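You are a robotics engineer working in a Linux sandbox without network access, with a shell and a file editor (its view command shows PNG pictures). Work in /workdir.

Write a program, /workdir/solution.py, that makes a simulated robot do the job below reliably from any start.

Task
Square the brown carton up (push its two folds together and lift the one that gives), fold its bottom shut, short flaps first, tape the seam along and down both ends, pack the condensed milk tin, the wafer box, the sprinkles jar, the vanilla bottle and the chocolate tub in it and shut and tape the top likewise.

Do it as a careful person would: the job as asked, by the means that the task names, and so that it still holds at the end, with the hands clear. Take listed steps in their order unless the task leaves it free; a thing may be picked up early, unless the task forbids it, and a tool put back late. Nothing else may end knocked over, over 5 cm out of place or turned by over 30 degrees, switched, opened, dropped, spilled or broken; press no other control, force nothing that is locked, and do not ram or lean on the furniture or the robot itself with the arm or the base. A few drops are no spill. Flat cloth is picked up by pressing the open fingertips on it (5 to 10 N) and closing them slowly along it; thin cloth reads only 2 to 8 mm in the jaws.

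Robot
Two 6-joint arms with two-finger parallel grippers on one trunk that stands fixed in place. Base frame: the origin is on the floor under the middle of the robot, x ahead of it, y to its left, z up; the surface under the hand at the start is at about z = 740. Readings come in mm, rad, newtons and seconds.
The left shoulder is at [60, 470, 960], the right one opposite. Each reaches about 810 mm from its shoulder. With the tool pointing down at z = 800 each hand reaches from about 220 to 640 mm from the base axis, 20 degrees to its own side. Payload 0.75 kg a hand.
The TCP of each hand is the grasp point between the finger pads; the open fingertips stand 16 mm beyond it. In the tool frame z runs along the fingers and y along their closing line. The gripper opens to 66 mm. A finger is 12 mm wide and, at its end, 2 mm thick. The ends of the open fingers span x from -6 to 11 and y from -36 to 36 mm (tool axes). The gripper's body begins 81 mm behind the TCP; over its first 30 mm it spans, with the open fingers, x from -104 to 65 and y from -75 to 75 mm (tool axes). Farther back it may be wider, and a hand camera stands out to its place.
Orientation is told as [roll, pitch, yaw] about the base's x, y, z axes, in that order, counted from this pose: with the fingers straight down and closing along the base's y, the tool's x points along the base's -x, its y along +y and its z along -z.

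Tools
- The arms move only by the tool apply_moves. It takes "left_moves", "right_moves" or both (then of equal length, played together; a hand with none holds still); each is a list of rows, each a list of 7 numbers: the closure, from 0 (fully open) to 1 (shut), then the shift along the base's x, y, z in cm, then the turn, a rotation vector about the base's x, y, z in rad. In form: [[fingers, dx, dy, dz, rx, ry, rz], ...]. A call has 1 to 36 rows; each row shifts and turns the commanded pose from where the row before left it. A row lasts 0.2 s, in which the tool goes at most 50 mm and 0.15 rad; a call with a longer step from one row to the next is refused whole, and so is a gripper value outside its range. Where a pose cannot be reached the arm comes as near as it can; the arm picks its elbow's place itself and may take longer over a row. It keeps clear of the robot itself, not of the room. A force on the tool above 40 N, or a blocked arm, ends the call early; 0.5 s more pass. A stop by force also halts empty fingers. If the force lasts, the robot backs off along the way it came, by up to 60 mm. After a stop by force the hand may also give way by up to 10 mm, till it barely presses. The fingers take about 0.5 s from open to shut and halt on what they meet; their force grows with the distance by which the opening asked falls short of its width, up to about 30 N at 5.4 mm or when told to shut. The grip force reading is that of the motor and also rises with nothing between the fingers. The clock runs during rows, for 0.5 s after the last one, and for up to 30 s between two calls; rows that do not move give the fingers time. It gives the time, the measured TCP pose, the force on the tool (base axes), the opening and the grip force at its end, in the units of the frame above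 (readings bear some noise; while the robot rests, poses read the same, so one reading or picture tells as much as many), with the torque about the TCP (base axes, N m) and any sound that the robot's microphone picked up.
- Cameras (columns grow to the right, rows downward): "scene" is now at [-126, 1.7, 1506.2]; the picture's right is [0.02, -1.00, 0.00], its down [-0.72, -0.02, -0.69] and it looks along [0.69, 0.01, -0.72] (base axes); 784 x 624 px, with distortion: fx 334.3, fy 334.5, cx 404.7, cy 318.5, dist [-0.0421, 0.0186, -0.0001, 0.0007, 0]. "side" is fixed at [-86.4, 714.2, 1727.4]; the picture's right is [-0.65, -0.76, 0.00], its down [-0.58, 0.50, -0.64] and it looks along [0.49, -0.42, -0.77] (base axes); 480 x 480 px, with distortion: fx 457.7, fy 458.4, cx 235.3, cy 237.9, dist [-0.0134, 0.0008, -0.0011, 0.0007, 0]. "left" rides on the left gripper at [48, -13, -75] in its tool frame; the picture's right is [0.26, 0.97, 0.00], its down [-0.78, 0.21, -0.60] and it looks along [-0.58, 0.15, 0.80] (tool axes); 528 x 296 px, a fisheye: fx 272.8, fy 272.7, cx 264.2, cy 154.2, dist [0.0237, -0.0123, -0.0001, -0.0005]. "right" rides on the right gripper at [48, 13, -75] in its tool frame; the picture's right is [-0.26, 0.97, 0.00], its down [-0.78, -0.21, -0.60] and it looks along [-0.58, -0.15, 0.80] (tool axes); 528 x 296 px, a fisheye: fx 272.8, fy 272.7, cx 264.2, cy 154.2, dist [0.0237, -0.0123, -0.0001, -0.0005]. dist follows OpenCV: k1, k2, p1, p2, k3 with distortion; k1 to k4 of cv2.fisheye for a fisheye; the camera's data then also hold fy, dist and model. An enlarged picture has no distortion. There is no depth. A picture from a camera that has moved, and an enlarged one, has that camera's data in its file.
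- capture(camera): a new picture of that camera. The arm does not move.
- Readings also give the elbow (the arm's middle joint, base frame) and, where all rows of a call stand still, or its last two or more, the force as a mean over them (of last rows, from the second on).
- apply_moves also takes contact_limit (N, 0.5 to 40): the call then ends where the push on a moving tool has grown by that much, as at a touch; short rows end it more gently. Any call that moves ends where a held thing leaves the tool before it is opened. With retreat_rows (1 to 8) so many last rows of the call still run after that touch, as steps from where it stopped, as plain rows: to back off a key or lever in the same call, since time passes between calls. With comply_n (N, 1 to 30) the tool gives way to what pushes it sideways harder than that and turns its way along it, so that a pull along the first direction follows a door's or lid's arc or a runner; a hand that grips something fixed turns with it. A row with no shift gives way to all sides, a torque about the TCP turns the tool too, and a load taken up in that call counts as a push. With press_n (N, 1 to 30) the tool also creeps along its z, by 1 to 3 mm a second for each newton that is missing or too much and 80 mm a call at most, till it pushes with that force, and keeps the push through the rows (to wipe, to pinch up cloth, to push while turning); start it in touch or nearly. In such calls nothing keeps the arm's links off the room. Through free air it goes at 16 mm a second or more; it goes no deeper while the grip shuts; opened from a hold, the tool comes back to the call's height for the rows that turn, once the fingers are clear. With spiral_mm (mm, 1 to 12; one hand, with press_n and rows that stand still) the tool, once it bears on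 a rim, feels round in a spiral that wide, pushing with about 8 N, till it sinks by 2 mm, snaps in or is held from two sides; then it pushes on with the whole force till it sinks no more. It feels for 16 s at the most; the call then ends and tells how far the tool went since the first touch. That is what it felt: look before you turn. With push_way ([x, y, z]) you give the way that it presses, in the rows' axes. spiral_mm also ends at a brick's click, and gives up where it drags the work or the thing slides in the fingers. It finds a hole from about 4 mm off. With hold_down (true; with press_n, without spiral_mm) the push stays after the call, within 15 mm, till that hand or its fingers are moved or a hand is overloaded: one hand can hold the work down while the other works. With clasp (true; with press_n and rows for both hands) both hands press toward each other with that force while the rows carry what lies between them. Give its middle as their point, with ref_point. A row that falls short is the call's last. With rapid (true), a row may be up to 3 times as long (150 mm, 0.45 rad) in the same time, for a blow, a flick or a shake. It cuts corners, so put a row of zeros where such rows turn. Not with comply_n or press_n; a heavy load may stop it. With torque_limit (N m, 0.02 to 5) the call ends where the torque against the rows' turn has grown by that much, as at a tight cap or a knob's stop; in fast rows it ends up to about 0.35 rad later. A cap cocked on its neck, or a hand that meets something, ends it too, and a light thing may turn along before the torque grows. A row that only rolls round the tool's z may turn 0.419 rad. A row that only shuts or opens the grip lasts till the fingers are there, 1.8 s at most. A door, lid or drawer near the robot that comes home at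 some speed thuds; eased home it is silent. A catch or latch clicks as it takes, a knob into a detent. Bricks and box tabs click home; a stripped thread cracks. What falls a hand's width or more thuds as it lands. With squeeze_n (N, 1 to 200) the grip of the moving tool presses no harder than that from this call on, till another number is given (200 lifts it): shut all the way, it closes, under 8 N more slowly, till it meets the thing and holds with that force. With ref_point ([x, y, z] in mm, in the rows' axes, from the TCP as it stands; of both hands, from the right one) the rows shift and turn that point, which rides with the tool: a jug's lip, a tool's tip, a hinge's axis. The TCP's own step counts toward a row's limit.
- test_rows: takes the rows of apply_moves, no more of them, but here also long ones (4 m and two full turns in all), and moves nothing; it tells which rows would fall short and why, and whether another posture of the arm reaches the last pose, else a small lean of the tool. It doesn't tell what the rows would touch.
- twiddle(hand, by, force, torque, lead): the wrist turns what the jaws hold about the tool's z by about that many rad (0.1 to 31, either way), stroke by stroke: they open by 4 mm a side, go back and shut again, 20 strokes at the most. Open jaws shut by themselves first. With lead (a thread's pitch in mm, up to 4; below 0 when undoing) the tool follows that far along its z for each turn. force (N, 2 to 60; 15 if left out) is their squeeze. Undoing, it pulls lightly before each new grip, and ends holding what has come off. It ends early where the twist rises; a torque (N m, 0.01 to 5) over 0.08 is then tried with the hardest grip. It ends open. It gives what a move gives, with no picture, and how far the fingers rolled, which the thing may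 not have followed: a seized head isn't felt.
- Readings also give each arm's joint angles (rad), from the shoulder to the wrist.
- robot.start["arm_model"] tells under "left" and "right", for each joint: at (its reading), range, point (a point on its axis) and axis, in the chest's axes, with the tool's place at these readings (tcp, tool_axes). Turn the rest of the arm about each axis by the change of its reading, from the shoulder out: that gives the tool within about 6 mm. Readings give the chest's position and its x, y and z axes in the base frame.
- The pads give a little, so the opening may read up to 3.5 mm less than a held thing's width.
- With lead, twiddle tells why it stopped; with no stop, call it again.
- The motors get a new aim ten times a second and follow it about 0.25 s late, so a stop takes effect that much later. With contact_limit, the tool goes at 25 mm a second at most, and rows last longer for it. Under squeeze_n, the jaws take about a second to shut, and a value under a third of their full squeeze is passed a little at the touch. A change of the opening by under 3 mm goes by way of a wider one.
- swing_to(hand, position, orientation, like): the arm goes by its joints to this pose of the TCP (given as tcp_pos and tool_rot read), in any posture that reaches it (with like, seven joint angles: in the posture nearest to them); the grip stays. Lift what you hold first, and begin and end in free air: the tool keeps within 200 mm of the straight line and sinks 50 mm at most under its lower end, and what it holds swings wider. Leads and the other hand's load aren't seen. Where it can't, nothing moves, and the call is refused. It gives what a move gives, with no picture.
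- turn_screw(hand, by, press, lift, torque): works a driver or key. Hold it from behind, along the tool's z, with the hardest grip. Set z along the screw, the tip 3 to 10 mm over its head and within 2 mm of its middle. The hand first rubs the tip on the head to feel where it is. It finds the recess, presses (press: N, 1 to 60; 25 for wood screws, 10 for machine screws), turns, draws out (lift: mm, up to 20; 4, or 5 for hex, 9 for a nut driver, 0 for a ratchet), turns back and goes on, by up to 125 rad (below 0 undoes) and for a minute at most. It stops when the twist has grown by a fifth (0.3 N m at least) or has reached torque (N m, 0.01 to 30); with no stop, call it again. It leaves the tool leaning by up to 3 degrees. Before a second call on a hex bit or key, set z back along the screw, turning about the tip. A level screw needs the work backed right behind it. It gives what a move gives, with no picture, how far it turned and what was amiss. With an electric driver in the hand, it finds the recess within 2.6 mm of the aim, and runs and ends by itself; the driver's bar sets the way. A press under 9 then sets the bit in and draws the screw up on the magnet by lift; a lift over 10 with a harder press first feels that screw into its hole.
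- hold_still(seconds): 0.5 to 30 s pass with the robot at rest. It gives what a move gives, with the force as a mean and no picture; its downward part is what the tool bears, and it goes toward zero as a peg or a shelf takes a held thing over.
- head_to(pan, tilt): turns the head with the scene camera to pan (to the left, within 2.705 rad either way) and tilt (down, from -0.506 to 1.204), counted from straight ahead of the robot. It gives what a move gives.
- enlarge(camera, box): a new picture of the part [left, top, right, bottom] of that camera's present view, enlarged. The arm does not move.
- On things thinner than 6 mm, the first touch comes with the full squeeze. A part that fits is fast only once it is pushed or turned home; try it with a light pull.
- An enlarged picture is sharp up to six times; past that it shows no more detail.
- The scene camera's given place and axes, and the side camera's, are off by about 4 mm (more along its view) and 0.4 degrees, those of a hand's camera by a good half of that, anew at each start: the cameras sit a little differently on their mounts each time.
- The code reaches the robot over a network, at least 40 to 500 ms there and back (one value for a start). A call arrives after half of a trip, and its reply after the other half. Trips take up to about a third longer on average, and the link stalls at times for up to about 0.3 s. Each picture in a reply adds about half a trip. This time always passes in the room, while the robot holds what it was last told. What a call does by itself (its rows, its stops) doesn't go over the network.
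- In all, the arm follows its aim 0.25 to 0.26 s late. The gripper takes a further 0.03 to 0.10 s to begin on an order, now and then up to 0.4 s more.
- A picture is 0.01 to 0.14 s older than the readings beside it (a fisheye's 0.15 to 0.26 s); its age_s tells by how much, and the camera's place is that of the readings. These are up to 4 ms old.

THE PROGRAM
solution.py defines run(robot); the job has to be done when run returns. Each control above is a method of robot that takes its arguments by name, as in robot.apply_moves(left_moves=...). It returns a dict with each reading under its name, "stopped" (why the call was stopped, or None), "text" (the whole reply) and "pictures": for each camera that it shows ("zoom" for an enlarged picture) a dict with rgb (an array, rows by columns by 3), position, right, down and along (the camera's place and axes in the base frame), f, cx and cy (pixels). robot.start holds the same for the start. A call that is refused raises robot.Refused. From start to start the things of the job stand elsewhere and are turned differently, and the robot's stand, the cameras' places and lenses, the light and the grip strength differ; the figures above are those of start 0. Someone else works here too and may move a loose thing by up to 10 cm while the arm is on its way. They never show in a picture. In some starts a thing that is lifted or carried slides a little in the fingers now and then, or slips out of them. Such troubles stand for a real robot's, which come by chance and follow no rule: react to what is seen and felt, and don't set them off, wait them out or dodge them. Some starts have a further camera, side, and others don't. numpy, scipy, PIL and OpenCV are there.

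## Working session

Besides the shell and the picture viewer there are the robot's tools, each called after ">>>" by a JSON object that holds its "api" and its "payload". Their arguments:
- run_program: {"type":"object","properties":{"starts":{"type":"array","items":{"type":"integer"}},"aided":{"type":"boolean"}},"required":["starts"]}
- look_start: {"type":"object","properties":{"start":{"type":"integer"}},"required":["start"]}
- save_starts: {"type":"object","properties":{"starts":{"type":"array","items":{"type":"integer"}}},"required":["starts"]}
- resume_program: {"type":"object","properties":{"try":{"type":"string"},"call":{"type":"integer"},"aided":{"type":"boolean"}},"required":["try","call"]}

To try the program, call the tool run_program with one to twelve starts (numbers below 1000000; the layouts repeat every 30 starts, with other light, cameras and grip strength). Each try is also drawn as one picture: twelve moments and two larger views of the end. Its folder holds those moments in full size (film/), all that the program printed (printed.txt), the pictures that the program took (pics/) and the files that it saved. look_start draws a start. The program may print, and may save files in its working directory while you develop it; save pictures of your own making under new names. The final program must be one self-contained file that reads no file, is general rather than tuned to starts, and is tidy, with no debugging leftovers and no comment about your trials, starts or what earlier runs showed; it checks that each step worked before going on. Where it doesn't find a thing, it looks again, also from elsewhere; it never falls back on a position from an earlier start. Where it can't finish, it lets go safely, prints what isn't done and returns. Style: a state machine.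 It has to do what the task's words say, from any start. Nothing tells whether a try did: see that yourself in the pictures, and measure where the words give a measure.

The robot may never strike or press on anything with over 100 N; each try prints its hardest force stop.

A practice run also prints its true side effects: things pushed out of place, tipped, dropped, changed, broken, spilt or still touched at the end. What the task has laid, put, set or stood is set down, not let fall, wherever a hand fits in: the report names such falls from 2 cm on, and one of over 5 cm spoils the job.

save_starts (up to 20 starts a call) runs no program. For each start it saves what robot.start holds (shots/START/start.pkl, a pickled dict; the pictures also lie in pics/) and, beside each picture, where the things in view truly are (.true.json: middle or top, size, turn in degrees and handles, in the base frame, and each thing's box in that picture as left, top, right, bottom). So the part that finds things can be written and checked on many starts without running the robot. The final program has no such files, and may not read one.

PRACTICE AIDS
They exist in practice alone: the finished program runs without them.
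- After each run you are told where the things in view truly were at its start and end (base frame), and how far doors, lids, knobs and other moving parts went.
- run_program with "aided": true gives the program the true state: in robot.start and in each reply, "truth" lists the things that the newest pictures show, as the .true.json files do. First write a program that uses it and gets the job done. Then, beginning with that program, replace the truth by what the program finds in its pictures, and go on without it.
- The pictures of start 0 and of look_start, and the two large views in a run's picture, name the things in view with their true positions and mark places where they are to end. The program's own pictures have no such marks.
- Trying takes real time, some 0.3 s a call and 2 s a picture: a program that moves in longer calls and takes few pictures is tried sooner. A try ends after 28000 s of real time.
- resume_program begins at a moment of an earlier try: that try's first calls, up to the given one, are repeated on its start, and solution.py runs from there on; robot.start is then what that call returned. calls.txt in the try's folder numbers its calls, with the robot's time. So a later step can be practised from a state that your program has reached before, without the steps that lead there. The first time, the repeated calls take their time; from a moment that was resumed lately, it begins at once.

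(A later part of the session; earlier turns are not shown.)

```bash
cd /workdir; cat src/p3z.py src/p3b.py
```

```text
# ---------------------------------------------------------------- the eyes

# Postures in which a hand's camera sees the table from many sides, the hand staying high above it.
OUTLOOKS = np.radians([[2, 20, 88, 52, 74, 117], [37, 33, 79, 46, 47, 95], [65, 29, 67, -9, 85, 97], [43, 26, 76, -15, 69, 36],
                       [67, -13, 125, -42, 60, -112], [77, 14, 94, -44, 74, -117], [42, 39, 53, -22, 62, -128], [20, 27, 72, -1, 82, -124]])
STRIPS = ((120, 560), (-180, 320), (-500, 80), (-740, -260))
ANYWHERE = grid(range(200, 740, 6), range(-340, 400, 6), [0])


def corners(low, high):
    return np.array(list(itertools.product(*zip(low, high))), float)


def padded(solid, by):
    return Solid(solid.centre, solid.half + by, solid.axes, solid.radius)


class Eyes:
    """Takes pictures and finds the things in them."""

    def __init__(self, robot, arms):
        self.robot, self.arms = robot, arms
        self.mounts = {camera: np.zeros(6) for camera in ('scene', *SIDES)}
        self.scene = self.room = None

    def aim(self):
        self.robot.head_to(pan=0.0, tilt=0.9)
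        self.scene = View(self.robot.capture(camera='scene')['pictures']['scene'])

    def zoom(self, points):
        """An enlarged view of the scene camera that holds some points."""
        pixels = self.scene.project(points)
        box = np.clip([pixels.min(0) - 6, pixels.max(0) + 6], 0, self.scene.size).astype(int).ravel().tolist()
        return View(self.robot.enlarge(camera='scene', box=box)['pictures']['zoom'])

    def shot(self, side):
        """A hand, its joint readings and the view of its camera."""
        self.arms.last = self.robot.hold_still(seconds=0.5)
        return side, self.arms.joints(side) - self.arms[side].offset, View(self.robot.capture(camera=side)['pictures'][side])

    def head_sight(self, view, screens=()):
        return Sight(view.moved(self.mounts['scene']), [*screens, TRUNK[0], *map(self.arms.body, SIDES)])

    def hand_sight(self, side, reading, view):
        p, R = forward(side, reading + self.arms[side].offset)[:2]
        fingers = hand_balls(side, self.arms.opening(side))[len(PALM) + 1:]
        return Sight(view.moved(self.mounts[side]).carried(forward(side, reading, NOMINAL), (p, R)), [Balls(p + fingers[:, :3] @ R.T, fingers[:, 3])])

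    def survey(self, shots):
        """Calibrate the arms by the hands' shots, map the room, and find the carton, the tape gun and the goods."""
        views = [self.zoom(corners((190, low, TABLE), (730, high, TABLE + 90))) for low, high in STRIPS]
        rating, flat = find_flat_carton([self.head_sight(view) for view in views])
        if rating < 0.2:
            raise Trouble('the flat carton is not to be seen')
        u, v = (PLAN - lying_point(flat, 0, 0, 0)) @ flat.a, (PLAN - flat.centre) @ flat.c
        table = TableMap(views, PLAN + (np.interp(u, [-100, 50], [7, 12.3]) * (abs(u - 75) < 177) * (abs(v) < 131))[..., None] * Z)
        marked = [(*shot, *marks) for shot in shots for marks in [table.landmarks(shot[2])] if marks]
        mounts, offsets, seats, miss = calibrate(self.scene, marked)
        if miss > 1.2 or min(sum(shot[0] == side for shot in marked) for side in SIDES) < 5:
            raise Trouble('the cameras do not agree on where the hands are')
        self.mounts = mounts
        for side in SIDES:
            self.arms[side].calibrate(offsets[side], seats[side])
        from_head = [self.head_sight(view) for view in views]
        sights = from_head + [self.hand_sight(*shot) for shot in shots]
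        found = {name: find_good(sights, name, ANYWHERE) for name in GOODS}
        found['tape gun'] = find_gun(from_head)
        for name, (rating, _) in found.items():
            if rating < 0.13:
                raise Trouble(f'the {name} is not to be seen')
        gun, goods = found['tape gun'][1], {name: found[name][1] for name in GOODS}
        known = [padded(solid, 4) for solid in gun.solids() + [good.solid() for good in goods.values()]]
        self.room = Room(sights, Solid(flat.centre, [180, 8, 135], flat.axes), known)
        return flat, gun, goods

    def carton(self, expected, reach, corners, play, screens):
        """The carton as it is seen, near where it is expected."""
        points = np.vstack([board_edges(expected.sheared(corner))[0][::7, 0] for corner in (min(corners), max(corners))])
        view = self.zoom(np.vstack([points + (reach + 12) * way for way in (X, -X, Y, -Y, 3 * Z)]))
        rating, carton = fit_carton([self.head_sight(view, screens)], expected, reach, corners, play)
        if rating < 0.15:
            raise Trouble('the carton is not as expected')
        return carton

    def gun(self, expected):
        view = self.zoom(expected.at(corners((-390, -110, 0), (110, 210, 30))))
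        rating, gun = find_gun([self.head_sight(view)])
        if rating < 0.35:
            raise Trouble('the tape gun is not to be seen')
        return gun

    def goods(self, goods, screens):
        """The goods as the scene camera sees them now; one that is hidden stays where it was last seen."""
        centres = np.array([good.centre for good in goods.values()])
        view = self.zoom(corners(centres.min(0) - [130, 130, 45], centres.max(0) + [130, 130, 45]))
        sight, found = self.head_sight(view, screens), {}
        for name, good in goods.items():
            rating, seen = find_good([sight], name, good.centre * LEVEL + grid(range(-125, 126, 5), range(-125, 126, 5), [0]))
            found[name] = seen if rating > 0.24 else good
        return found

    def at_hand(self, side, good):
        """A good as the camera of the hand above it sees it, or None."""
        spots = good.centre * LEVEL + grid(range(-120, 121, 4), range(-120, 121, 4), [0])
        rating, seen = find_good([self.hand_sight(*self.shot(side))], good.name, spots)
        return seen if seen and rating > (0.08 if norm(seen.centre - good.centre) < 10 else 0.2) else None


# ---------------------------------------------------------------- finding things

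def lines(ends, spacing):
    """Points along straight lines, and their directions."""
    found = []
    for a, b in np.array(ends, float):
        n = max(int(norm(b - a) / spacing), 1)
        found += [(a + (k + 0.5) / n * (b - a), unit(b - a)) for k in range(n)]
    return np.array(found)


def arc(centre, radius, span=180, spacing=7):
    """Points along a level circle, so far to both sides of the x axis, and their directions."""
    n = int(np.radians(2 * span) * radius / spacing)
    angles = (np.arange(n) + 0.5) / n * 2 * span - span
    return np.stack([centre + radius * heading(angles), heading(angles + 90)], 1)


def ring(points):
    return list(zip(points, np.roll(points, 1, 0)))


class Sight:
    """A view prepared for finding things: its colours, its edges, and what may stand in the way."""

    def __init__(self, view, screens):
        self.view, self.screens = view, screens
        logs = np.log(blur(view.rgb.astype(np.float32), 1.3 if view.angles is None else 0.8) + 10)
        light, red, yellow = logs.mean(-1), logs[..., 0] - logs[..., 1], logs[..., 1] - logs[..., 2]
        wooden = (red > 0.05) & (red < 0.4) & (yellow > 0.15) & (yellow < 0.55)
        wooden |= not wooden.any()
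        self.tones, self.warmth = np.dstack([light - np.median(light[wooden]), red, yellow]), np.percentile((red + yellow)[wooden], 80)
        features = np.dstack([light, 3 * (red - 0.6 * yellow), yellow]) * np.float32(60)
        dx, dy = (cv2.Sobel(features, -1, *order, scale=1 / 8) for order in ((1, 0), (0, 1)))
        xx, yy, xy = (dx * dx).sum(-1), (dy * dy).sum(-1), (dx * dy).sum(-1)
        energy = xx + yy + 1e-6
        crest = (energy / cv2.dilate(energy, np.ones((3, 3), np.uint8))) ** 2
        self.edges = np.dstack([yy - xx, -2 * xy]) * (crest / (energy + 2.5 * np.median(energy) + 0.1))[..., None]
        self.blurred = {}

    def shows(self, P, more=()):
        pixels = self.view.project(P)
        seen = ((pixels > 2) & (pixels < self.view.size - 3)).all(-1)
        for screen in (*more, *self.screens):
            seen[seen] = ~screen.hides(self.view.place, P[seen])
        return seen

    def colour(self, name):
        light, red, yellow = np.moveaxis(self.tones, -1, 0)
        glaring = self.view.rgb[..., 0] > 243
        tests = {'silver': (light > -0.5) & (abs(red - 0.01) < 0.1) & (abs(yellow - 0.05) < 0.15),
                 'black': (light < -0.35) & (abs(red - 0.02) < 0.13) & (abs(yellow - 0.03) < 0.17),
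                 'blue': (red < -0.15) & (yellow < -0.08),
                 'green': (red < -0.15) & (yellow > 0.1),
                 'lime': (light > -0.5) & (red < 0.04) & (yellow > 0.2),
                 'wood': (light > -0.8) & (red < 0.45) & (yellow > 0.12) & (yellow < 0.58)
                 & ((red > 0.05 + 0.25 * yellow) & (red + yellow > 0.52 * self.warmth) | glaring),
                 'pink': (red > 0.22) & (yellow < 0.03),
                 'yellow': (light > -0.35) & (yellow - red > 0.33) & (red > -0.08)}
        return tests[name].astype(np.float32)

    def agreement(self, pixels, ways, sigma):
        """How well the picture's edges, blurred over so many pixels, run along given directions at given pixels."""
        level = int(np.clip(np.round(2 * np.log2(sigma)), 0, 7))
        if level not in self.blurred:
            self.blurred[level] = blur(self.edges, 2 ** (level / 2)) * np.float32(np.hypot(1, 2 ** (level / 2)))
        field, (u, v) = self.view.read(self.blurred[level], pixels), np.moveaxis(unit(ways + 1e-9), -1, 0)
        return np.clip(field[..., 0] * (u * u - v * v) + field[..., 1] * 2 * u * v, -0.2, 1.1)

    def match(self, shape, poses, reach):
        """How well the edges of a shape, which may be off by a reach, are seen at each of some poses (x, y, yaw) on the table."""
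        R, feet = np.swapaxes(turn(Z, poses[:, 2]), 1, 2), poses * LEVEL + TABLE * Z
        P, scale = feet[:, None] + shape[:, 0] @ R, self.view.scale(feet.mean(0) + shape[:, 0].mean(0))
        pixels = self.view.project(P)
        ways = self.view.project(P + shape[:, 1] @ R) - pixels
        weights = norm(ways) + 1e-6
        return (self.agreement(pixels, ways, reach * scale) * weights).sum(1) / weights.sum(1)


def grid(*axes):
    return np.stack(np.meshgrid(*axes, indexing='ij'), -1).reshape(-1, len(axes)).astype(float)


def climb(rate, pose, step, twist):
    """The best pose nearby and its rating, sought in ever finer steps; twist is the turn that goes with a shift of 1 mm."""
    steps = grid(range(-2, 3), range(-2, 3), range(-2, 3) if twist else [0]) * [1, 1, twist]
    while True:
        ratings = rate(pose + step * steps, step)
        pose, step = pose + step * steps[ratings.argmax()], step / 2
        if step < 0.3:
            return ratings.max(), pose


def peaks(poses, ratings, number, apart):
    """The best poses that lie apart from each other."""
    found, ratings = [], ratings.copy()
    while len(found) < number and ratings.max() > 0:
        found.append(poses[ratings.argmax()])
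        ratings[norm((poses - found[-1]) * LEVEL) < apart] = 0
    return found


def tinted(sights, colour, points, poses):
    """For poses of a thing: the share of some of its points that are seen in a colour, and how much of them each sight shows."""
    P = (poses * LEVEL + TABLE * Z)[:, None] + points @ np.swapaxes(turn(Z, poses[:, 2]), 1, 2)
    seen = np.array([sight.shows(P[:, 0]) for sight in sights]) * [[1.0 + (sight.view.angles is None)] for sight in sights]
    shares = [sight.view.sample(sight.colour(colour), P)[0].mean(1) for sight in sights]
    return (shares * seen).sum(0) / (seen.sum(0) + 0.3), seen


def good_shape(kind):
    """The edges of a good; a round one faces the camera with its x axis."""
    top, (lid, thick) = kind.height * Z, kind.lid
    if not kind.radius:
        feet = np.array([[1, 1, 0], [1, -1, 0], [-1, -1, 0], [-1, 1, 0]]) * [*kind.half, 0]
        return np.vstack([lines(ring(feet + top), 6), lines(list(zip(feet, feet + top)), 16)])
    shoulder = top - (thick + 2.5 * (kind.radius - lid)) * Z
    sides = [(s * lid * Y + top, s * lid * Y + top - thick * Z) for s in (1, -1)] + [(s * kind.radius * Y, s * kind.radius * Y + shoulder) for s in (1, -1)]
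    return np.vstack([arc(top, lid, spacing=4), arc(top - thick * Z, lid, 70), arc(0 * Z, kind.radius, 60, 12), lines(sides, 10)])


def find_good(sights, name, spots):
    """The best rating and place of a good among some spots of the table."""
    kind = GOODS[name]
    shape, star = good_shape(kind), np.vstack([0 * X, heading(np.arange(0, 360, 60))])
    top, beside = kind.height * Z + 0.7 * kind.lid[0] * star, kind.height * Z + (kind.lid[0] + 16) * star
    best = 0.0, None
    for spot in peaks(spots, tinted(sights, kind.colour, top, spots)[0] - 0.8 * tinted(sights, kind.colour, beside, spots)[0] - 0.1, 8, 18):
        seen = tinted(sights, kind.colour, top, spot[None])[1][:, 0]

        def rate(poses, reach):
            total = 0
            for sight, weight in zip(sights, seen):
                if weight:
                    facing = np.column_stack([poses[:, :2], bearing((sight.view.place - poses).T)])
                    total += weight * sight.match(shape, facing if kind.radius else poses, reach)
            return total / seen.sum()

        poses = spot + grid(range(-12, 13, 3), range(-12, 13, 3), [0] if kind.radius else range(0, 180, 9))
        rating, pose = climb(rate, poses[rate(poses, 2.5).argmax()], 1.5, 0 if kind.radius else 2)
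        rating *= tinted(sights, kind.colour, top, pose[None])[0][0]
        if rating > best[0]:
            best = rating, Good.standing(name, *pose)
    return best


def find_marked(sights, colour, marks, shape, yaws):
    """The best rating and pose of a thing whose origin and some more marks show in a colour."""
    spots, best = grid(range(220, 720, 6), range(-700, 200, 6), [0]), (0.0, None)
    for spot in peaks(spots, tinted(sights, colour, marks, spots)[0] - 0.3, 10, 30):
        sight = max(sights, key=lambda sight: sight.shows(spot + TABLE * Z + 150 * heading(np.arange(0, 360, 10))).sum())
        poses = spot + grid(range(-15, 16, 5), range(-15, 16, 5), yaws)
        found = climb(lambda poses, reach: sight.match(shape, poses, reach), poses[sight.match(shape, poses, 4).argmax()], 2.5, 0.4)
        best = max(best, found, key=lambda choice: choice[0])
    return best


def find_gun(sights):
    def spot(x, y, z):
        return np.array([x, y, z]) - Gun.ROLL

    hub = 54 * Z
    handle = [(spot(-288, y, z), spot(-172, y, z)) for y, z in ((24, 44), (45, 17))] + [(spot(-295, 25, z), spot(-295, 43, z)) for z in (15, 44)]
    shape = np.vstack([arc(hub, Gun.ROLL_RADIUS), arc(hub, 38), arc(spot(0, 0, 56), 12, spacing=4), lines(handle, 7)])
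    rating, pose = find_marked(sights, 'green', hub + 26 * heading(np.arange(0, 360, 45)), shape, range(-60, 61, 3))
    return rating, rating and Gun(*(pose - turn(Z, pose[2]) @ Gun.ROLL)[:2], pose[2])


def find_flat_carton(sights):
    """Finds the flat carton by the avocado printed on it and by its outline."""
    logo = 85 * X
    outer = [[-102, -130, 7], [50, -130, 12], [251, -130, 12], [251, 130, 12], [50, 130, 12], [-102, 130, 7]]
    shape = lines(ring(outer - logo) + [([50, 58 * s, 12] - logo, [50, 130 * s, 12] - logo) for s in (1, -1)], 10)
    rating, pose = find_marked(sights, 'lime', 12 * Z + 13 * heading(np.arange(0, 360, 45)), shape, range(-150, -29, 2))
    return rating, rating and Carton.lying(*(pose + turn(Z, pose[2]) @ (SHORT / 2 * X - logo))[:2], pose[2])


def board_edges(carton):
    """Points along the edges of all boards of a carton, their directions, and the number of each one's board."""
    square = np.array([[1, 1, 1], [-1, 1, 1], [-1, -1, 1], [1, -1, 1]]) * [9, 5, 1]
    local = lines(ring(square) + ring(square * [1, 1, -1]), 1) / [[9, 5, 1], [1, 1, 1]]
    boards = carton.solids()
    edges = [np.stack([board.centre + local[:, 0] * board.half @ board.axes.T, local[:, 1] @ board.axes.T], 1) for board in boards]
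    return np.vstack(edges), np.repeat(range(len(boards)), len(local)), boards


def fit_carton(sights, carton, reach, corners, play):
    """The rating and the carton that suits the pictures best: within a reach, with one of some corners, each flap within its play."""
    def shapes(carton, boards):
        edges, numbers, solids = board_edges(carton)
        edges = edges[np.isin(numbers, boards)]
        local = (edges - [carton.centre * LEVEL + TABLE * Z, 0 * Z]) @ turn(Z, carton.yaw)
        return [local[sight.shows(edges[:, 0], solids)] for sight in sights]

    def rate(found, poses, reach):
        return sum((len(shape) * (sight.match(shape, poses, reach) - 0.08) for sight, shape in zip(sights, found) if len(shape)), np.zeros(len(poses)))

    def shifted(carton, boards, reach):
        found, step = shapes(carton, boards), min(reach / 2, 4)
        span = np.arange(-reach, reach + 1, step)
        poses = carton.pose + grid(span, span, span[abs(span) < 25] / 2)
        rating, pose = climb(lambda poses, reach: rate(found, poses, reach), poses[rate([shape[::3] for shape in found], poses, step).argmax()], step / 2, 0.5)
        return rating, carton.moved(pose)

    def bent(carton, k, angles, reach):
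        choices = [carton.folded({k: angle}) for angle in angles]
        return max(choices, key=lambda one: rate(shapes(one, [4 + k]), one.pose[None], reach)[0] - 0.05 * abs(one.flaps[k] - carton.flaps[k]))

    sure = [k for k in range(12) if not 4 <= k < 8 or play[k - 4] < 12]
    carton = max((shifted(carton.sheared(corner), sure, reach) for corner in corners), key=lambda choice: choice[0])[1]
    for k in np.flatnonzero(play):
        carton = bent(carton, k, carton.flaps[k] + np.arange(-play[k], play[k] + 1, 2.5), 1.5)
    corners = [corner for corner in carton.corner + np.arange(-3, 3.1, 1.5) if min(corners) <= corner <= max(corners)]
    rating, carton = max((shifted(carton.sheared(corner), range(12), 3) for corner in corners), key=lambda choice: choice[0])
    return 0.08 + rating / max(sum(map(len, shapes(carton, range(12)))), 1), carton


def large(mask, area):
    """The parts of a mask that are larger than an area."""
    labels = ndimage.label(mask, np.ones((3, 3)))[0]
    return mask & (np.bincount(labels.ravel()) > area)[labels]


class Room:
    """How high everything else on the table stands. Space is free where a camera sees the bare table through it.

    What stands at the back, where no camera looks from behind, is taken to be tall and to lean back like a leaflet."""

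    CELL, LOW = 6.0, np.array([190.0, -720.0, TABLE + 3])

    def __init__(self, sights, flat, known):
        cells = np.moveaxis(np.indices((99, 214, 21)), 0, -1) * self.CELL + self.LOW
        bare, covered = np.zeros((2, *cells.shape[:3]), np.float32)
        for sight in sights:
            votes = sight.view.sample(self.votes(sight, flat, known), cells)[0]
            bare += votes[..., 0]
            covered += votes[..., 1]
        vacant = np.min([solid.distance(cells[..., 3, :]) for solid in known], 0) < 8
        footprint = ndimage.binary_fill_holes(ndimage.binary_closing((covered[..., 1] > 0.5 + 1.5 * bare[..., 1]) & ~vacant, iterations=2))
        footprint = large(ndimage.binary_opening(footprint & ~vacant, iterations=2), 40)
        taken = (bare < 0.5 + 0.1 * covered) & (covered > 0.5)
        standing = np.logical_and.accumulate(taken | (cells[..., 2] < TABLE + 36), -1) & footprint[..., None]
        overhang = taken & (covered > 3.5) & (ndimage.binary_dilation(footprint, iterations=2) & ~vacant)[..., None]
        self.height = self.CELL * ((standing | overhang) * np.arange(1, 22)).max(-1)
        self.height[footprint & np.roll(footprint, 5, 0) & (cells[..., 0, 0] > 660)] = 330
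        labels = ndimage.label(footprint)[0]
        behind = footprint & ~np.isin(labels, labels[:55])
        self.height = np.where(ndimage.binary_dilation(behind, iterations=2), np.minimum(2.1 * self.CELL * np.cumsum(behind, 0), 330), self.height)
        edge = np.flatnonzero(np.r_[True, (bare[1:17, :, 0] < 0.5).mean(1) > 0.4])[-1] + 1
        footprint[:edge], self.height[:edge + 3] = True, 0
        self.elbow_room = self.CELL * (ndimage.distance_transform_edt(~footprint) - 0.5)
        self.field = self.CELL * (ndimage.distance_transform_edt(self.CELL * np.arange(70) >= self.height[..., None]).astype(np.float32) - 0.5)

    @staticmethod
    def votes(sight, flat, known):
        """For each pixel: whether it shows the bare table, and whether it shows something unknown."""
        view, light = sight.view, np.ascontiguousarray(sight.tones[..., 0])
        ground = view.on_level(np.moveaxis(np.indices(view.size), 0, -1).swapaxes(0, 1), TABLE)
        rough = cv2.morphologyEx(light, cv2.MORPH_GRADIENT, np.ones((5, 5), np.uint8)) > 0.13
        bare = large((sight.colour('wood') > 0) & ~ndimage.binary_dilation(rough, iterations=2), 60) | flat.hides(view.place, ground)
        counts = sight.shows(ground, known)
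        if view.angles is not None:
            counts &= ~ndimage.binary_dilation(light < -1.0, iterations=6)
        return np.dstack([counts & bare, counts & ~bare & (ground[..., 0] > 225)]).astype(np.float32)

    def distance(self, P):
        return ndimage.map_coordinates(self.field, np.moveaxis((P - self.LOW) / self.CELL, -1, 0), order=1, mode='nearest')

    def bare_around(self, P):
        """How far around some points the table is bare."""
        return ndimage.map_coordinates(self.elbow_room, ((np.atleast_2d(P) - self.LOW) / self.CELL).T[:2], order=1)

    def solids(self):
        return [self]
```

```bash
cd /workdir; cat src/p1.py src/p2.py
```

```text
# ---------------------------------------------------------------- the arms

SHOULDER = {'left': np.array([60.0, 470.0, 960.0]), 'right': np.array([60.0, -470.0, 960.0])}
MIRROR = {'left': np.array([-1, 1, 1, -1, 1, -1.0]), 'right': np.ones(6)}
UPPER, FORE, HAND, CRANK = np.hypot(300, 60), 300.0, 200.0, np.arctan2(60, 300)
LOW = np.array([-3.054, -1.815, CRANK + 0.1, -3.054, -1.832, -3.054])
HIGH = np.array([3.054, 1.221, 3.106, 3.054, 2.199, 3.054])

# How each shoulder sits on the trunk, as a shift and a tilt: as the robot takes it, and as the calibration finds it.
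NOMINAL = np.zeros(3), np.eye(3)
SEAT = dict.fromkeys(SIDES, NOMINAL)

# How far each joint trails its command: by give (rad per N m) and by friction (rad, and rad per N m).
GIVE = np.array([0.0, 3.0, 1.7, 10.0, 6.0, 14.0]) * 1e-3
DRAG = np.array([3.0, 7.5, 7.0, 4.0, 5.0, 4.5]) * 1e-3
DRAG_BY_LOAD = np.array([0.0, 1.75, 0.7, 0.0, 0.0, 0.0]) * 1e-3

# The hand as balls (x, y, z, radius) in tool axes; a finger's y counts from its pad.
TIP, TIP_EDGE = np.array([4.0, 0.0, 16.0]), np.array([0.0, 0.0, 16.0])
PALM = np.array([[x, y, -88, 21] for x in (-16, 15) for y in (-58, -29, 0, 29, 58)]
                + [[-90, 0, -116, 30], [-52, 0, -112, 20], [0, 0, -135, 38], [0, 0, -190, 35]], float)
FINGER = np.array([[-11, 15, -48, 14], [16, 15, -48, 14], [-5, 10, -24, 9], [13, 10, -24, 9],
                   [0, 5, -6, 6], [10, 5, -6, 6], [2, 2, 8, 4], [8, 2, 8, 4], [5, 1, 14, 2]], float)
LENS = {'left': np.array([55.0, -14, -84, 14]), 'right': np.array([55.0, 14, -84, 14])}
TRUNK = [Solid([-115, 0, 640], [300, 700, 200])] + [Solid(SHOULDER[s] - 40 * Z, [0, 0, 90], radius=85) for s in SIDES]


def forward(side, q, seat=None):
    """The tool's position and axes, the wrist and the elbow, for one posture or many."""
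    q = np.moveaxis(np.degrees(q) * MIRROR[side], -1, 0)
    shift, tilt = seat or SEAT[side]
    R = tilt @ turn(Z, q[0]) @ turn(Y, q[1])
    elbow = SHOULDER[side] + shift + R @ [60, 0, 300]
    R = R @ turn(Y, q[2])
    wrist = elbow + FORE * R[..., 2]
    R = R @ turn(Z, q[3]) @ turn(Y, q[4]) @ turn(Z, q[5])
    return wrist + HAND * R[..., 2], R, wrist, elbow


def margin(q):
    return np.minimum(q - LOW, HIGH - q).min(-1)


def postures(side, p, R):
    """The elbow-up joint angles that put the tool in a pose."""
    shift, seat = SEAT[side]
    w, R = (p - HAND * R[:, 2] - SHOULDER[side] - shift) @ seat, seat.T @ R
    if norm(w) > UPPER + FORE - 1:
        return []
    bend = np.arccos((w @ w - UPPER ** 2 - FORE ** 2) / (2 * UPPER * FORE))
    tilt = np.arctan2(np.hypot(w[0], w[1]), w[2]) - np.arctan2(FORE * np.sin(bend), UPPER + FORE * np.cos(bend))
    arm = [np.arctan2(w[1], w[0]), tilt - CRANK, bend + CRANK]
    M = (turn(Z, bearing(w)) @ turn(Y, np.degrees(tilt + bend))).T @ R
    found = [np.array(arm + [np.arctan2(s * M[1, 2], s * M[0, 2]), s * np.arccos(np.clip(M[2, 2], -1, 1)),
                             np.arctan2(s * M[2, 1], -s * M[2, 0])]) * MIRROR[side] for s in (1, -1)]
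    return [q for q in found if margin(q) > 0]


def posture(side, p, R, near):
    return min(postures(side, p, R), key=lambda q: np.abs(q - near).sum(), default=None)


def torques(side, q, loads=()):
    """Joint torques (N m) from the arm's weight and from loads (point in tool axes, force)."""
    m = MIRROR[side]
    p, R, wrist, elbow = forward(side, q)
    shoulder, pitch, fore = SHOULDER[side], turn(Z, np.degrees(q[0] * m[0])) @ Y, unit(wrist - elbow)
    axes = np.array([Z, pitch, pitch, fore, turn(fore, np.degrees(q[3] * m[3])) @ pitch, R[:, 2]]) * m[:, None]
    points = np.array([shoulder, shoulder, elbow, wrist, wrist, wrist])
    forces = [(wrist + R @ [-10, 0, 90], -8.8 * Z, 6), ((wrist + elbow) / 2, -8.8 * Z, 3), (0.3 * shoulder + 0.7 * elbow, -7.8 * Z, 2)]
    tau = np.zeros(6)
    for point, force, n in forces + [(p + R @ point, force, 6) for point, force in loads]:
        tau[:n] += (np.cross(point - points[:n], force) * axes[:n]).sum(1) / 1000
    return tau


def hand_balls(side, opening):
    fingers = FINGER + [0, opening / 2, 0, 0]
    return np.vstack([PALM, LENS[side], fingers, fingers * [1, -1, 1, 1]])


def body(side, q, opening=66.0, held=()):
    """The hand, what it holds and the forearm as balls, for one posture or many."""
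    p, R, wrist, elbow = forward(side, q)
    local = np.vstack([hand_balls(side, opening), *held])
    hand = p[..., None, :] + local[:, :3] @ np.swapaxes(R, -1, -2)
    fore = wrist[..., None, :] + np.linspace(0.15, 1, 7)[:, None] * (elbow - wrist)[..., None, :]
    return Balls(np.concatenate([hand, fore], -2), np.r_[local[:, 3], [35] * 7])


def trace(side, poses, q):
    """The postures along a stroke that begins in posture q; None if the arm cannot follow it."""
    path = [q]
    for a, b in zip(poses, poses[1:]):
        n = count(a, b, 40, 14)
        for k in range(1, n + 1):
            q = posture(side, *blend(a, b, k / n), path[-1])
            if q is None or np.abs(q - path[-1]).max() > 1.0:
                return None
            path.append(q)


def ease(side, poses, solids=(), opening=66.0, held=()):
    """The room in mm (a radian of joint travel counts as 100) that the best postures leave along a stroke, and those postures."""
    best = -np.inf, None
    for q in postures(side, *poses[0][:2]):
        path = trace(side, poses, q)
        if path is not None:
            room = min(100 * margin(path).min(), 100 * (np.abs(path[:, 4]).min() - 0.12),
                       body(side, path, opening, held).clearance(TRUNK + list(solids)).min())
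            if room > best[0]:
                best = room, path
            if room > 10:
                break
    return best


def glide(a, b, n):
    """n postures from a to b. The forearm and the hand roll only while the wrist is bent."""
    path = np.linspace(a, b, n)
    pace = np.clip((np.abs(path[1:, 4] + path[:-1, 4]) / 2 - 0.15) / 0.35, 0.01, 1)
    path[1:, 3::2] = a[3::2] + np.outer(np.cumsum(pace) / pace.sum(), (b - a)[3::2])
    return path


def placed(point, R, spot=TIP):
    """The tool pose that brings a spot of the hand to a point."""
    return point - R @ spot, R


class Arm:
    """One arm: its calibration, what it bears, its goal and the command that leads there."""

    def __init__(self, side):
        self.side, SEAT[side] = side, NOMINAL
        self.offset = np.zeros(6)
        self.way = np.zeros(6)
        self.loads, self.held = [], []
        self.grip = 0.0
        self.q = self.command = None

    def calibrate(self, offset, seat):
        self.q, self.offset, SEAT[self.side] = self.q + offset - self.offset, offset, seat

    def steer(self, q):
        """The pose to command so that the soft joints come to stand at the true angles q."""
        self.way = np.clip(self.way + (q - self.q) / 0.004, -1, 1)
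        tau = torques(self.side, q, self.loads)
        lag = GIVE * tau - self.way * (DRAG + DRAG_BY_LOAD * np.abs(tau))
        self.q = q
        return forward(self.side, q - self.offset - lag, NOMINAL)[:2]

    def row(self, p, R, grip):
        """The row that takes the command to this pose."""
        shift, spin = np.round((p - self.command[0]) / 10, 2), np.round(rotvec(R @ self.command[1].T), 3)
        self.command, self.grip = (self.command[0] + 10 * shift, rotation(spin) @ self.command[1]), grip
        return [float(grip), *shift.tolist(), *spin.tolist()]

    def press(self, force):
        """From the next move on, bear down with the fingertips."""
        self.loads = [(TIP, force * Z)] if force else []


class Arms:
    """Both arms, moved through true tool poses."""

    def __init__(self, robot):
        self.robot = robot
        self.last = robot.start
        self.heard = ''
        self.arm = {side: Arm(side) for side in SIDES}
        for side in SIDES:
            self.adopt(side)

    def __getitem__(self, side):
        return self.arm[side]

    def joints(self, side):
        return np.delete(self.last[side + '_joint angles'], 2) + self[side].offset

    def pose(self, side):
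        return forward(side, self.joints(side))[:2]

    def goal(self, side):
        return forward(side, self[side].q)[:2]

    def opening(self, side):
        return self.last[side + '_opening']

    def body(self, side):
        return body(side, self.joints(side), self.opening(side), self[side].held)

    def adopt(self, side):
        """Take the measured pose for the commanded one."""
        R = Rotation.from_euler('xyz', self.last[side + '_tool_rot']).as_matrix() @ TOOL_DOWN
        self[side].command, self[side].q = (np.array(self.last[side + '_tcp_pos'], float), R), self.joints(side)

    def swing(self, side, q):
        """Go to a posture by an absolute command, which the relative rows then count from."""
        arm = self[side]
        p, R = arm.steer(q)
        rpy = Rotation.from_matrix(R @ TOOL_DOWN).as_euler('xyz')
        try:
            self.last = self.robot.swing_to(hand=side, position=p.tolist(), orientation=rpy.tolist(),
                                            like=np.insert(q - arm.offset, 2, 0).tolist())
        except self.robot.Refused as refusal:
            raise Trouble(f'the {side} arm cannot take up its posture') from refusal
        arm.command = p, R

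    def play(self, frames, rest=0, **options):
        """Run through frames, each a dict of (posture, closure) by side."""
        sides = list(frames[0])
        steps = [{s: (*self[s].command, self[s].grip) for s in sides}]
        for frame in frames:
            old, new = steps[-1], {s: (*self[s].steer(q), grip) for s, (q, grip) in frame.items()}
            n = max(count(old[s], new[s], 49, 8.4) for s in sides)
            steps += [{s: (*blend(old[s], new[s], (k + 1) / n), new[s][2]) for s in sides} for k in range(n)]
        steps += [steps[-1]] * rest
        for first in range(1, len(steps), 36):
            rows = {s + '_moves': [self[s].row(*step[s]) for step in steps[first:first + 36]] for s in sides}
            self.last = self.robot.apply_moves(**rows, **options)
            lines = self.last['text'].split('\n')
            self.heard += ' '.join(line for line in lines if 'heard' in line)
            why = self.last['stopped'] or next((line for line in lines if 'out of reach' in line), None)
            if why:
                for s in SIDES if 'the measured one' in why else sides:
                    self.adopt(s)
                raise Trouble(why)

    def move(self, left=None, right=None, speed=150.0, spin=35.0, rest=0, **options):
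        """Go straight through way points (position, axes[, closure]) of one hand or, in step, of both. None keeps a part as it is."""
        paths = {s: w if isinstance(w, list) else [w] for s, w in zip(SIDES, (left, right)) if w is not None}
        frames = [{s: (self[s].q, self[s].grip) for s in paths}]
        for i in range(max(map(len, paths.values()))):
            legs = {}
            for s, path in paths.items():
                a, w = forward(s, frames[-1][s][0]), path[min(i, len(path) - 1)]
                b = a[0] if w[0] is None else np.asarray(w[0], float), a[1] if w[1] is None else w[1]
                legs[s] = a, b, w[2] if len(w) > 2 else frames[-1][s][1]
            n = max(count(a, b, 0.2 * speed, 0.2 * spin) for a, b, _ in legs.values())
            for k in range(1, n + 1):
                frames.append({s: (posture(s, *blend(a, b, k / n), frames[-1][s][0]), grip) for s, (a, b, grip) in legs.items()})
                for s in paths:
                    if frames[-1][s][0] is None or np.abs(frames[-1][s][0] - frames[-2][s][0]).max() > 2:
                        raise Trouble(f'the {s} hand cannot reach {np.round(legs[s][1][0])}')
        self.play(frames[1:], rest, **options)

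    def shift(self, left=None, right=None, **options):
        self.move(**{s: (self.goal(s)[0] + by, None) for s, by in zip(SIDES, (left, right)) if by is not None}, **options)

    def route(self, side, start, goal, solids, safe=22.0):
        """Postures between which the arm can go straight in joint space without touching anything."""
        held = self[side].held
        nodes = [start, goal]
        for q in (start, goal):
            p, R = forward(side, q)[:2]
            inward = unit((SHOULDER[side] - p) * LEVEL)
            for step in (50 * Z, 130 * Z + 30 * inward, -60 * R[:, 2], 100 * Z - 100 * R[:, 2], 150 * Z + 150 * inward):
                nodes.append(posture(side, p + step, R, q))
        spread = np.random.default_rng(0).uniform(-1, 1, (80, 6)) * [0.6, 0.5, 0.5, 0.4, 0.5, 0.5] - [0, 0.4, 0, 0, 0, 0]
        nodes += [q for q in np.linspace(start, goal, 80) + spread if margin(q) > 0.06 and abs(q[4]) > 0.4]
        nodes = np.array([q for q in nodes if q is not None])
        centres = body(side, nodes, 66, held).centres[:, ::4]
        length = norm(centres[:, None] - centres).max(-1) + 40 * norm(nodes[:, None] - nodes) + 30
        opening = max(self.opening(side), 66 * (1 - self[side].grip))

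        def room(path):
            balls = body(side, path, opening, held)
            return np.array([balls.clearance([solid]) for solid in solids]), balls.centres[:, ::4]

        def clear(path):
            have, where = room(path)
            allowed = [at_ends[:, k, None] - 2 + 0.1 * np.maximum(norm(where - centres[k]).max(-1) - 30, 0) for k in (0, 1)]
            return (have >= np.minimum(np.minimum(*allowed), safe)).all(0)

        at_ends = room(nodes[:2])[0]
        length[:, ~clear(nodes)] = np.inf
        checked = set()
        for _ in range(400):
            before = dijkstra(length, indices=0, return_predecessors=True)[1]
            if before[1] < 0:
                break
            way = [1]
            while way[0]:
                way.insert(0, before[way[0]])
            for i, j in zip(way, way[1:]):
                if (i, j) not in checked and not clear(glide(nodes[i], nodes[j], int(length[i, j] / 15))).all():
                    length[i, j] = length[j, i] = np.inf
                    break
                checked.add((i, j))
            else:
                return nodes[way]
        raise Trouble(f'the {side} arm finds no free way')

    def travel(self, side, goal, solids, grip=None, speed=260.0):
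        """Take one arm to a posture through free air."""
        arm = self[side]
        way = self.route(side, arm.q, goal, TRUNK + list(solids) + [self.body(OTHER[side])])
        track = []
        for a, b in zip(way, way[1:]):
            n = max(count(forward(side, a), forward(side, b), 0.17 * speed, 7.4), int(np.abs(b - a).max() / 0.2) + 1)
            track += list(glide(a, b, n + 1)[1:])
        grip = arm.grip if grip is None else grip
        grips = [max(grip, arm.grip)] * (len(track) - 1) + [grip]
        self.play([{side: frame} for frame in zip(track, grips)])
        if np.abs(self.joints(side) - goal).max() > 0.5:
            self.swing(side, goal)


# ---------------------------------------------------------------- the things

LONG, SHORT, WALL, FLAP, BOARD = 200.0, 150.0, 111.0, 75.0, 3.5
NEAR, FAR, BACK, FRONT = range(4)


class Carton:
    """The carton. Its axes are a along the long walls, b across them and c toward the end that is being shut.

    The corner is the angle between its walls. A flap's angle counts inward from the plane of its wall."""

    def __init__(self, centre, axes, corner=90.0, flaps=(0, 0, 0, 0), far_flaps=0.0):
        self.centre, self.axes, self.corner = np.array(centre, float), axes, corner
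        self.flaps, self.far_flaps = np.array(flaps, float), far_flaps
        self.a, self.b, self.c = axes.T
        self.yaw = bearing(self.a)
        self.pose = np.r_[self.centre[:2], self.yaw]

    @classmethod
    def lying(cls, x, y, yaw, corner=2.0):
        a = heading(yaw)
        return cls([x, y, TABLE + BOARD + SHORT / 2 * sin(corner)], np.column_stack([a, Z, np.cross(a, Z)]), corner)

    @classmethod
    def standing(cls, x, y, yaw, upright, corner=90.0, flaps=(0, 0, 0, 0)):
        """Upright on its shut bottom, or bottom up on its open top flaps."""
        foot = BOARD / 2 if upright else FLAP + 1
        return cls([x, y, TABLE + foot + WALL / 2], turn(Z, yaw), corner, flaps, 90.0 * upright)

    def moved(self, pose):
        return Carton([*pose[:2], self.centre[2]], turn(Z, pose[2] - self.yaw) @ self.axes, self.corner, self.flaps, self.far_flaps)

    def folded(self, angles):
        return Carton(self.centre, self.axes, self.corner, [angles.get(k, self.flaps[k]) for k in range(4)], self.far_flaps)

    def sheared(self, corner):
        """The carton with another angle between its walls, its back wall staying in place, or the wall that it lies on."""
        shift = SHORT / 2 * (self.a * (cos(self.corner) - cos(corner)) + self.b * (sin(self.corner) - sin(corner)))
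        return Carton(self.centre + shift * (-1 if self.b[2] > 0.5 else 1), self.axes, corner, self.flaps, self.far_flaps)

    def at(self, a, b, c):
        """A point, counted from the middle of the rim."""
        return self.centre + self.axes @ [a, b, c + WALL / 2]

    def wall(self, k):
        """The middle of a wall's board, its outward normal, its direction and its half length."""
        across = self.a * cos(self.corner) + self.b * sin(self.corner)
        sign = 1 if k in (FAR, BACK) else -1
        if k in (NEAR, FAR):
            out = sign * np.cross(across, self.c)
            return self.centre + sign * LONG / 2 * self.a + BOARD / 2 * out, out, across, SHORT / 2
        return self.centre + sign * (SHORT / 2 * across + BOARD / 2 * self.b), sign * self.b, self.a, LONG / 2

    def flap(self, k, angle, radius, off=0.0, along=0.0, end=1):
        """The point of a flap at a radius from its crease, so far outside the middle of its board."""
        middle, out, way, _ = self.wall(k)
        up = end * self.c
        crease = middle + (WALL / 2 - BOARD * (k in (NEAR, FAR))) * up + along * way
        return crease + radius * (cos(angle) * up - sin(angle) * out) + off * (cos(angle) * out + sin(angle) * up)

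    def solids(self):
        """The four walls, the four flaps at the end in hand and the four at the other end; the third axis of each is its normal."""
        walls, flaps = [], {1: [], -1: []}
        for k in range(4):
            middle, out, way, half = self.wall(k)
            height = WALL / 2 - BOARD * (k in (NEAR, FAR))
            walls.append(Solid(middle, [half + 1.5, height, BOARD / 2], np.column_stack([way, self.c, out])))
            for end, angle in ((1, self.flaps[k]), (-1, self.far_flaps)):
                centre = self.flap(k, angle, FLAP / 2, end=end)
                axes = [way] + [self.flap(k, angle, FLAP / 2 + r, 1 - r, end=end) - centre for r in (1, 0)]
                flaps[end].append(Solid(centre, [half - 3, FLAP / 2, BOARD / 2], np.column_stack(axes)))
        return walls + flaps[1] + flaps[-1]


class Gun:
    """The tape gun, told by its roller and its axes: x from the handle to the roller, y toward the roll, z along the roller."""

    ROLL, ROLL_RADIUS, HALF_WIDTH = np.array([-104.5, 60.0, 0.0]), 53.0, 29.0
    HANDLE = np.array([-190.0, 34.0, 0.0])
    WEIGHT_AT = np.array([-125.0, 45.0, 0.0])
    BALLS = np.array([[0, 5, 0, 32], [-50, 20, 0, 36], [-104.5, 60, 0, 58], [-235, 34, 0, 20], [-280, 34, 0, 20]], float)

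    def __init__(self, x, y, yaw):
        self.roller, self.yaw, self.axes = np.array([x, y, TABLE + self.HALF_WIDTH]), yaw, turn(Z, yaw)

    def at(self, point):
        return self.roller + np.asarray(point) @ self.axes.T

    def solids(self):
        return [Solid(self.at(self.ROLL), [0, 0, self.HALF_WIDTH], radius=self.ROLL_RADIUS),
                Solid(self.at([-30, 10, 0]), [42, 22, self.HALF_WIDTH], self.axes),
                Solid(self.at([-215, 34, 0]), [80, 11, 17], self.axes)]

    @staticmethod
    def hold(angle):
        """Tool axes on the handle, in the gun's axes, with the hand leaning over the tail."""
        return turn(Y, -angle) @ TOOL_DOWN @ turn(Z, 180)


# Half sizes of the flat sides, radius, height, width in the jaws, how far below the top it is gripped,
# radius and height of the lid, colour of the top, and the place (a, b, turn) in the carton.
Kind = namedtuple('Kind', 'half radius height width depth lid colour slot')
GOODS = {
    'condensed milk tin': Kind((0, 0), 27.0, 66.0, 54.0, 9.0, (27.0, 3.0), 'silver', (-34, -42, 0)),
    'wafer box': Kind((35, 18), 0.0, 80.0, 36.0, 10.0, (18.0, 0.0), 'blue', (44, -28, 90)),
    'sprinkles jar': Kind((0, 0), 22.0, 75.0, 44.0, 11.0, (21.0, 12.0), 'pink', (38, 41, 0)),
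    'vanilla bottle': Kind((0, 0), 17.0, 82.0, 34.0, 23.0, (10.0, 13.0), 'black', (-75, -1, 0)),
    'chocolate tub': Kind((0, 0), 23.0, 54.0, 46.0, 7.0, (23.5, 7.0), 'yellow', (-34, 26, 0)),
}


class Good:
    """One of the things to pack, told by its centre and its axes."""

    def __init__(self, name, centre, axes):
        self.name, self.kind, self.centre, self.axes = name, GOODS[name], np.array(centre, float), axes
        self.yaw = bearing(axes[:, 0])

    @classmethod
    def standing(cls, name, x, y, yaw=0.0, floor=TABLE):
        return cls(name, [x, y, floor + GOODS[name].height / 2], turn(Z, yaw))

    def solid(self):
        return Solid(self.centre, [*self.kind.half, self.kind.height / 2], self.axes, self.kind.radius)
```

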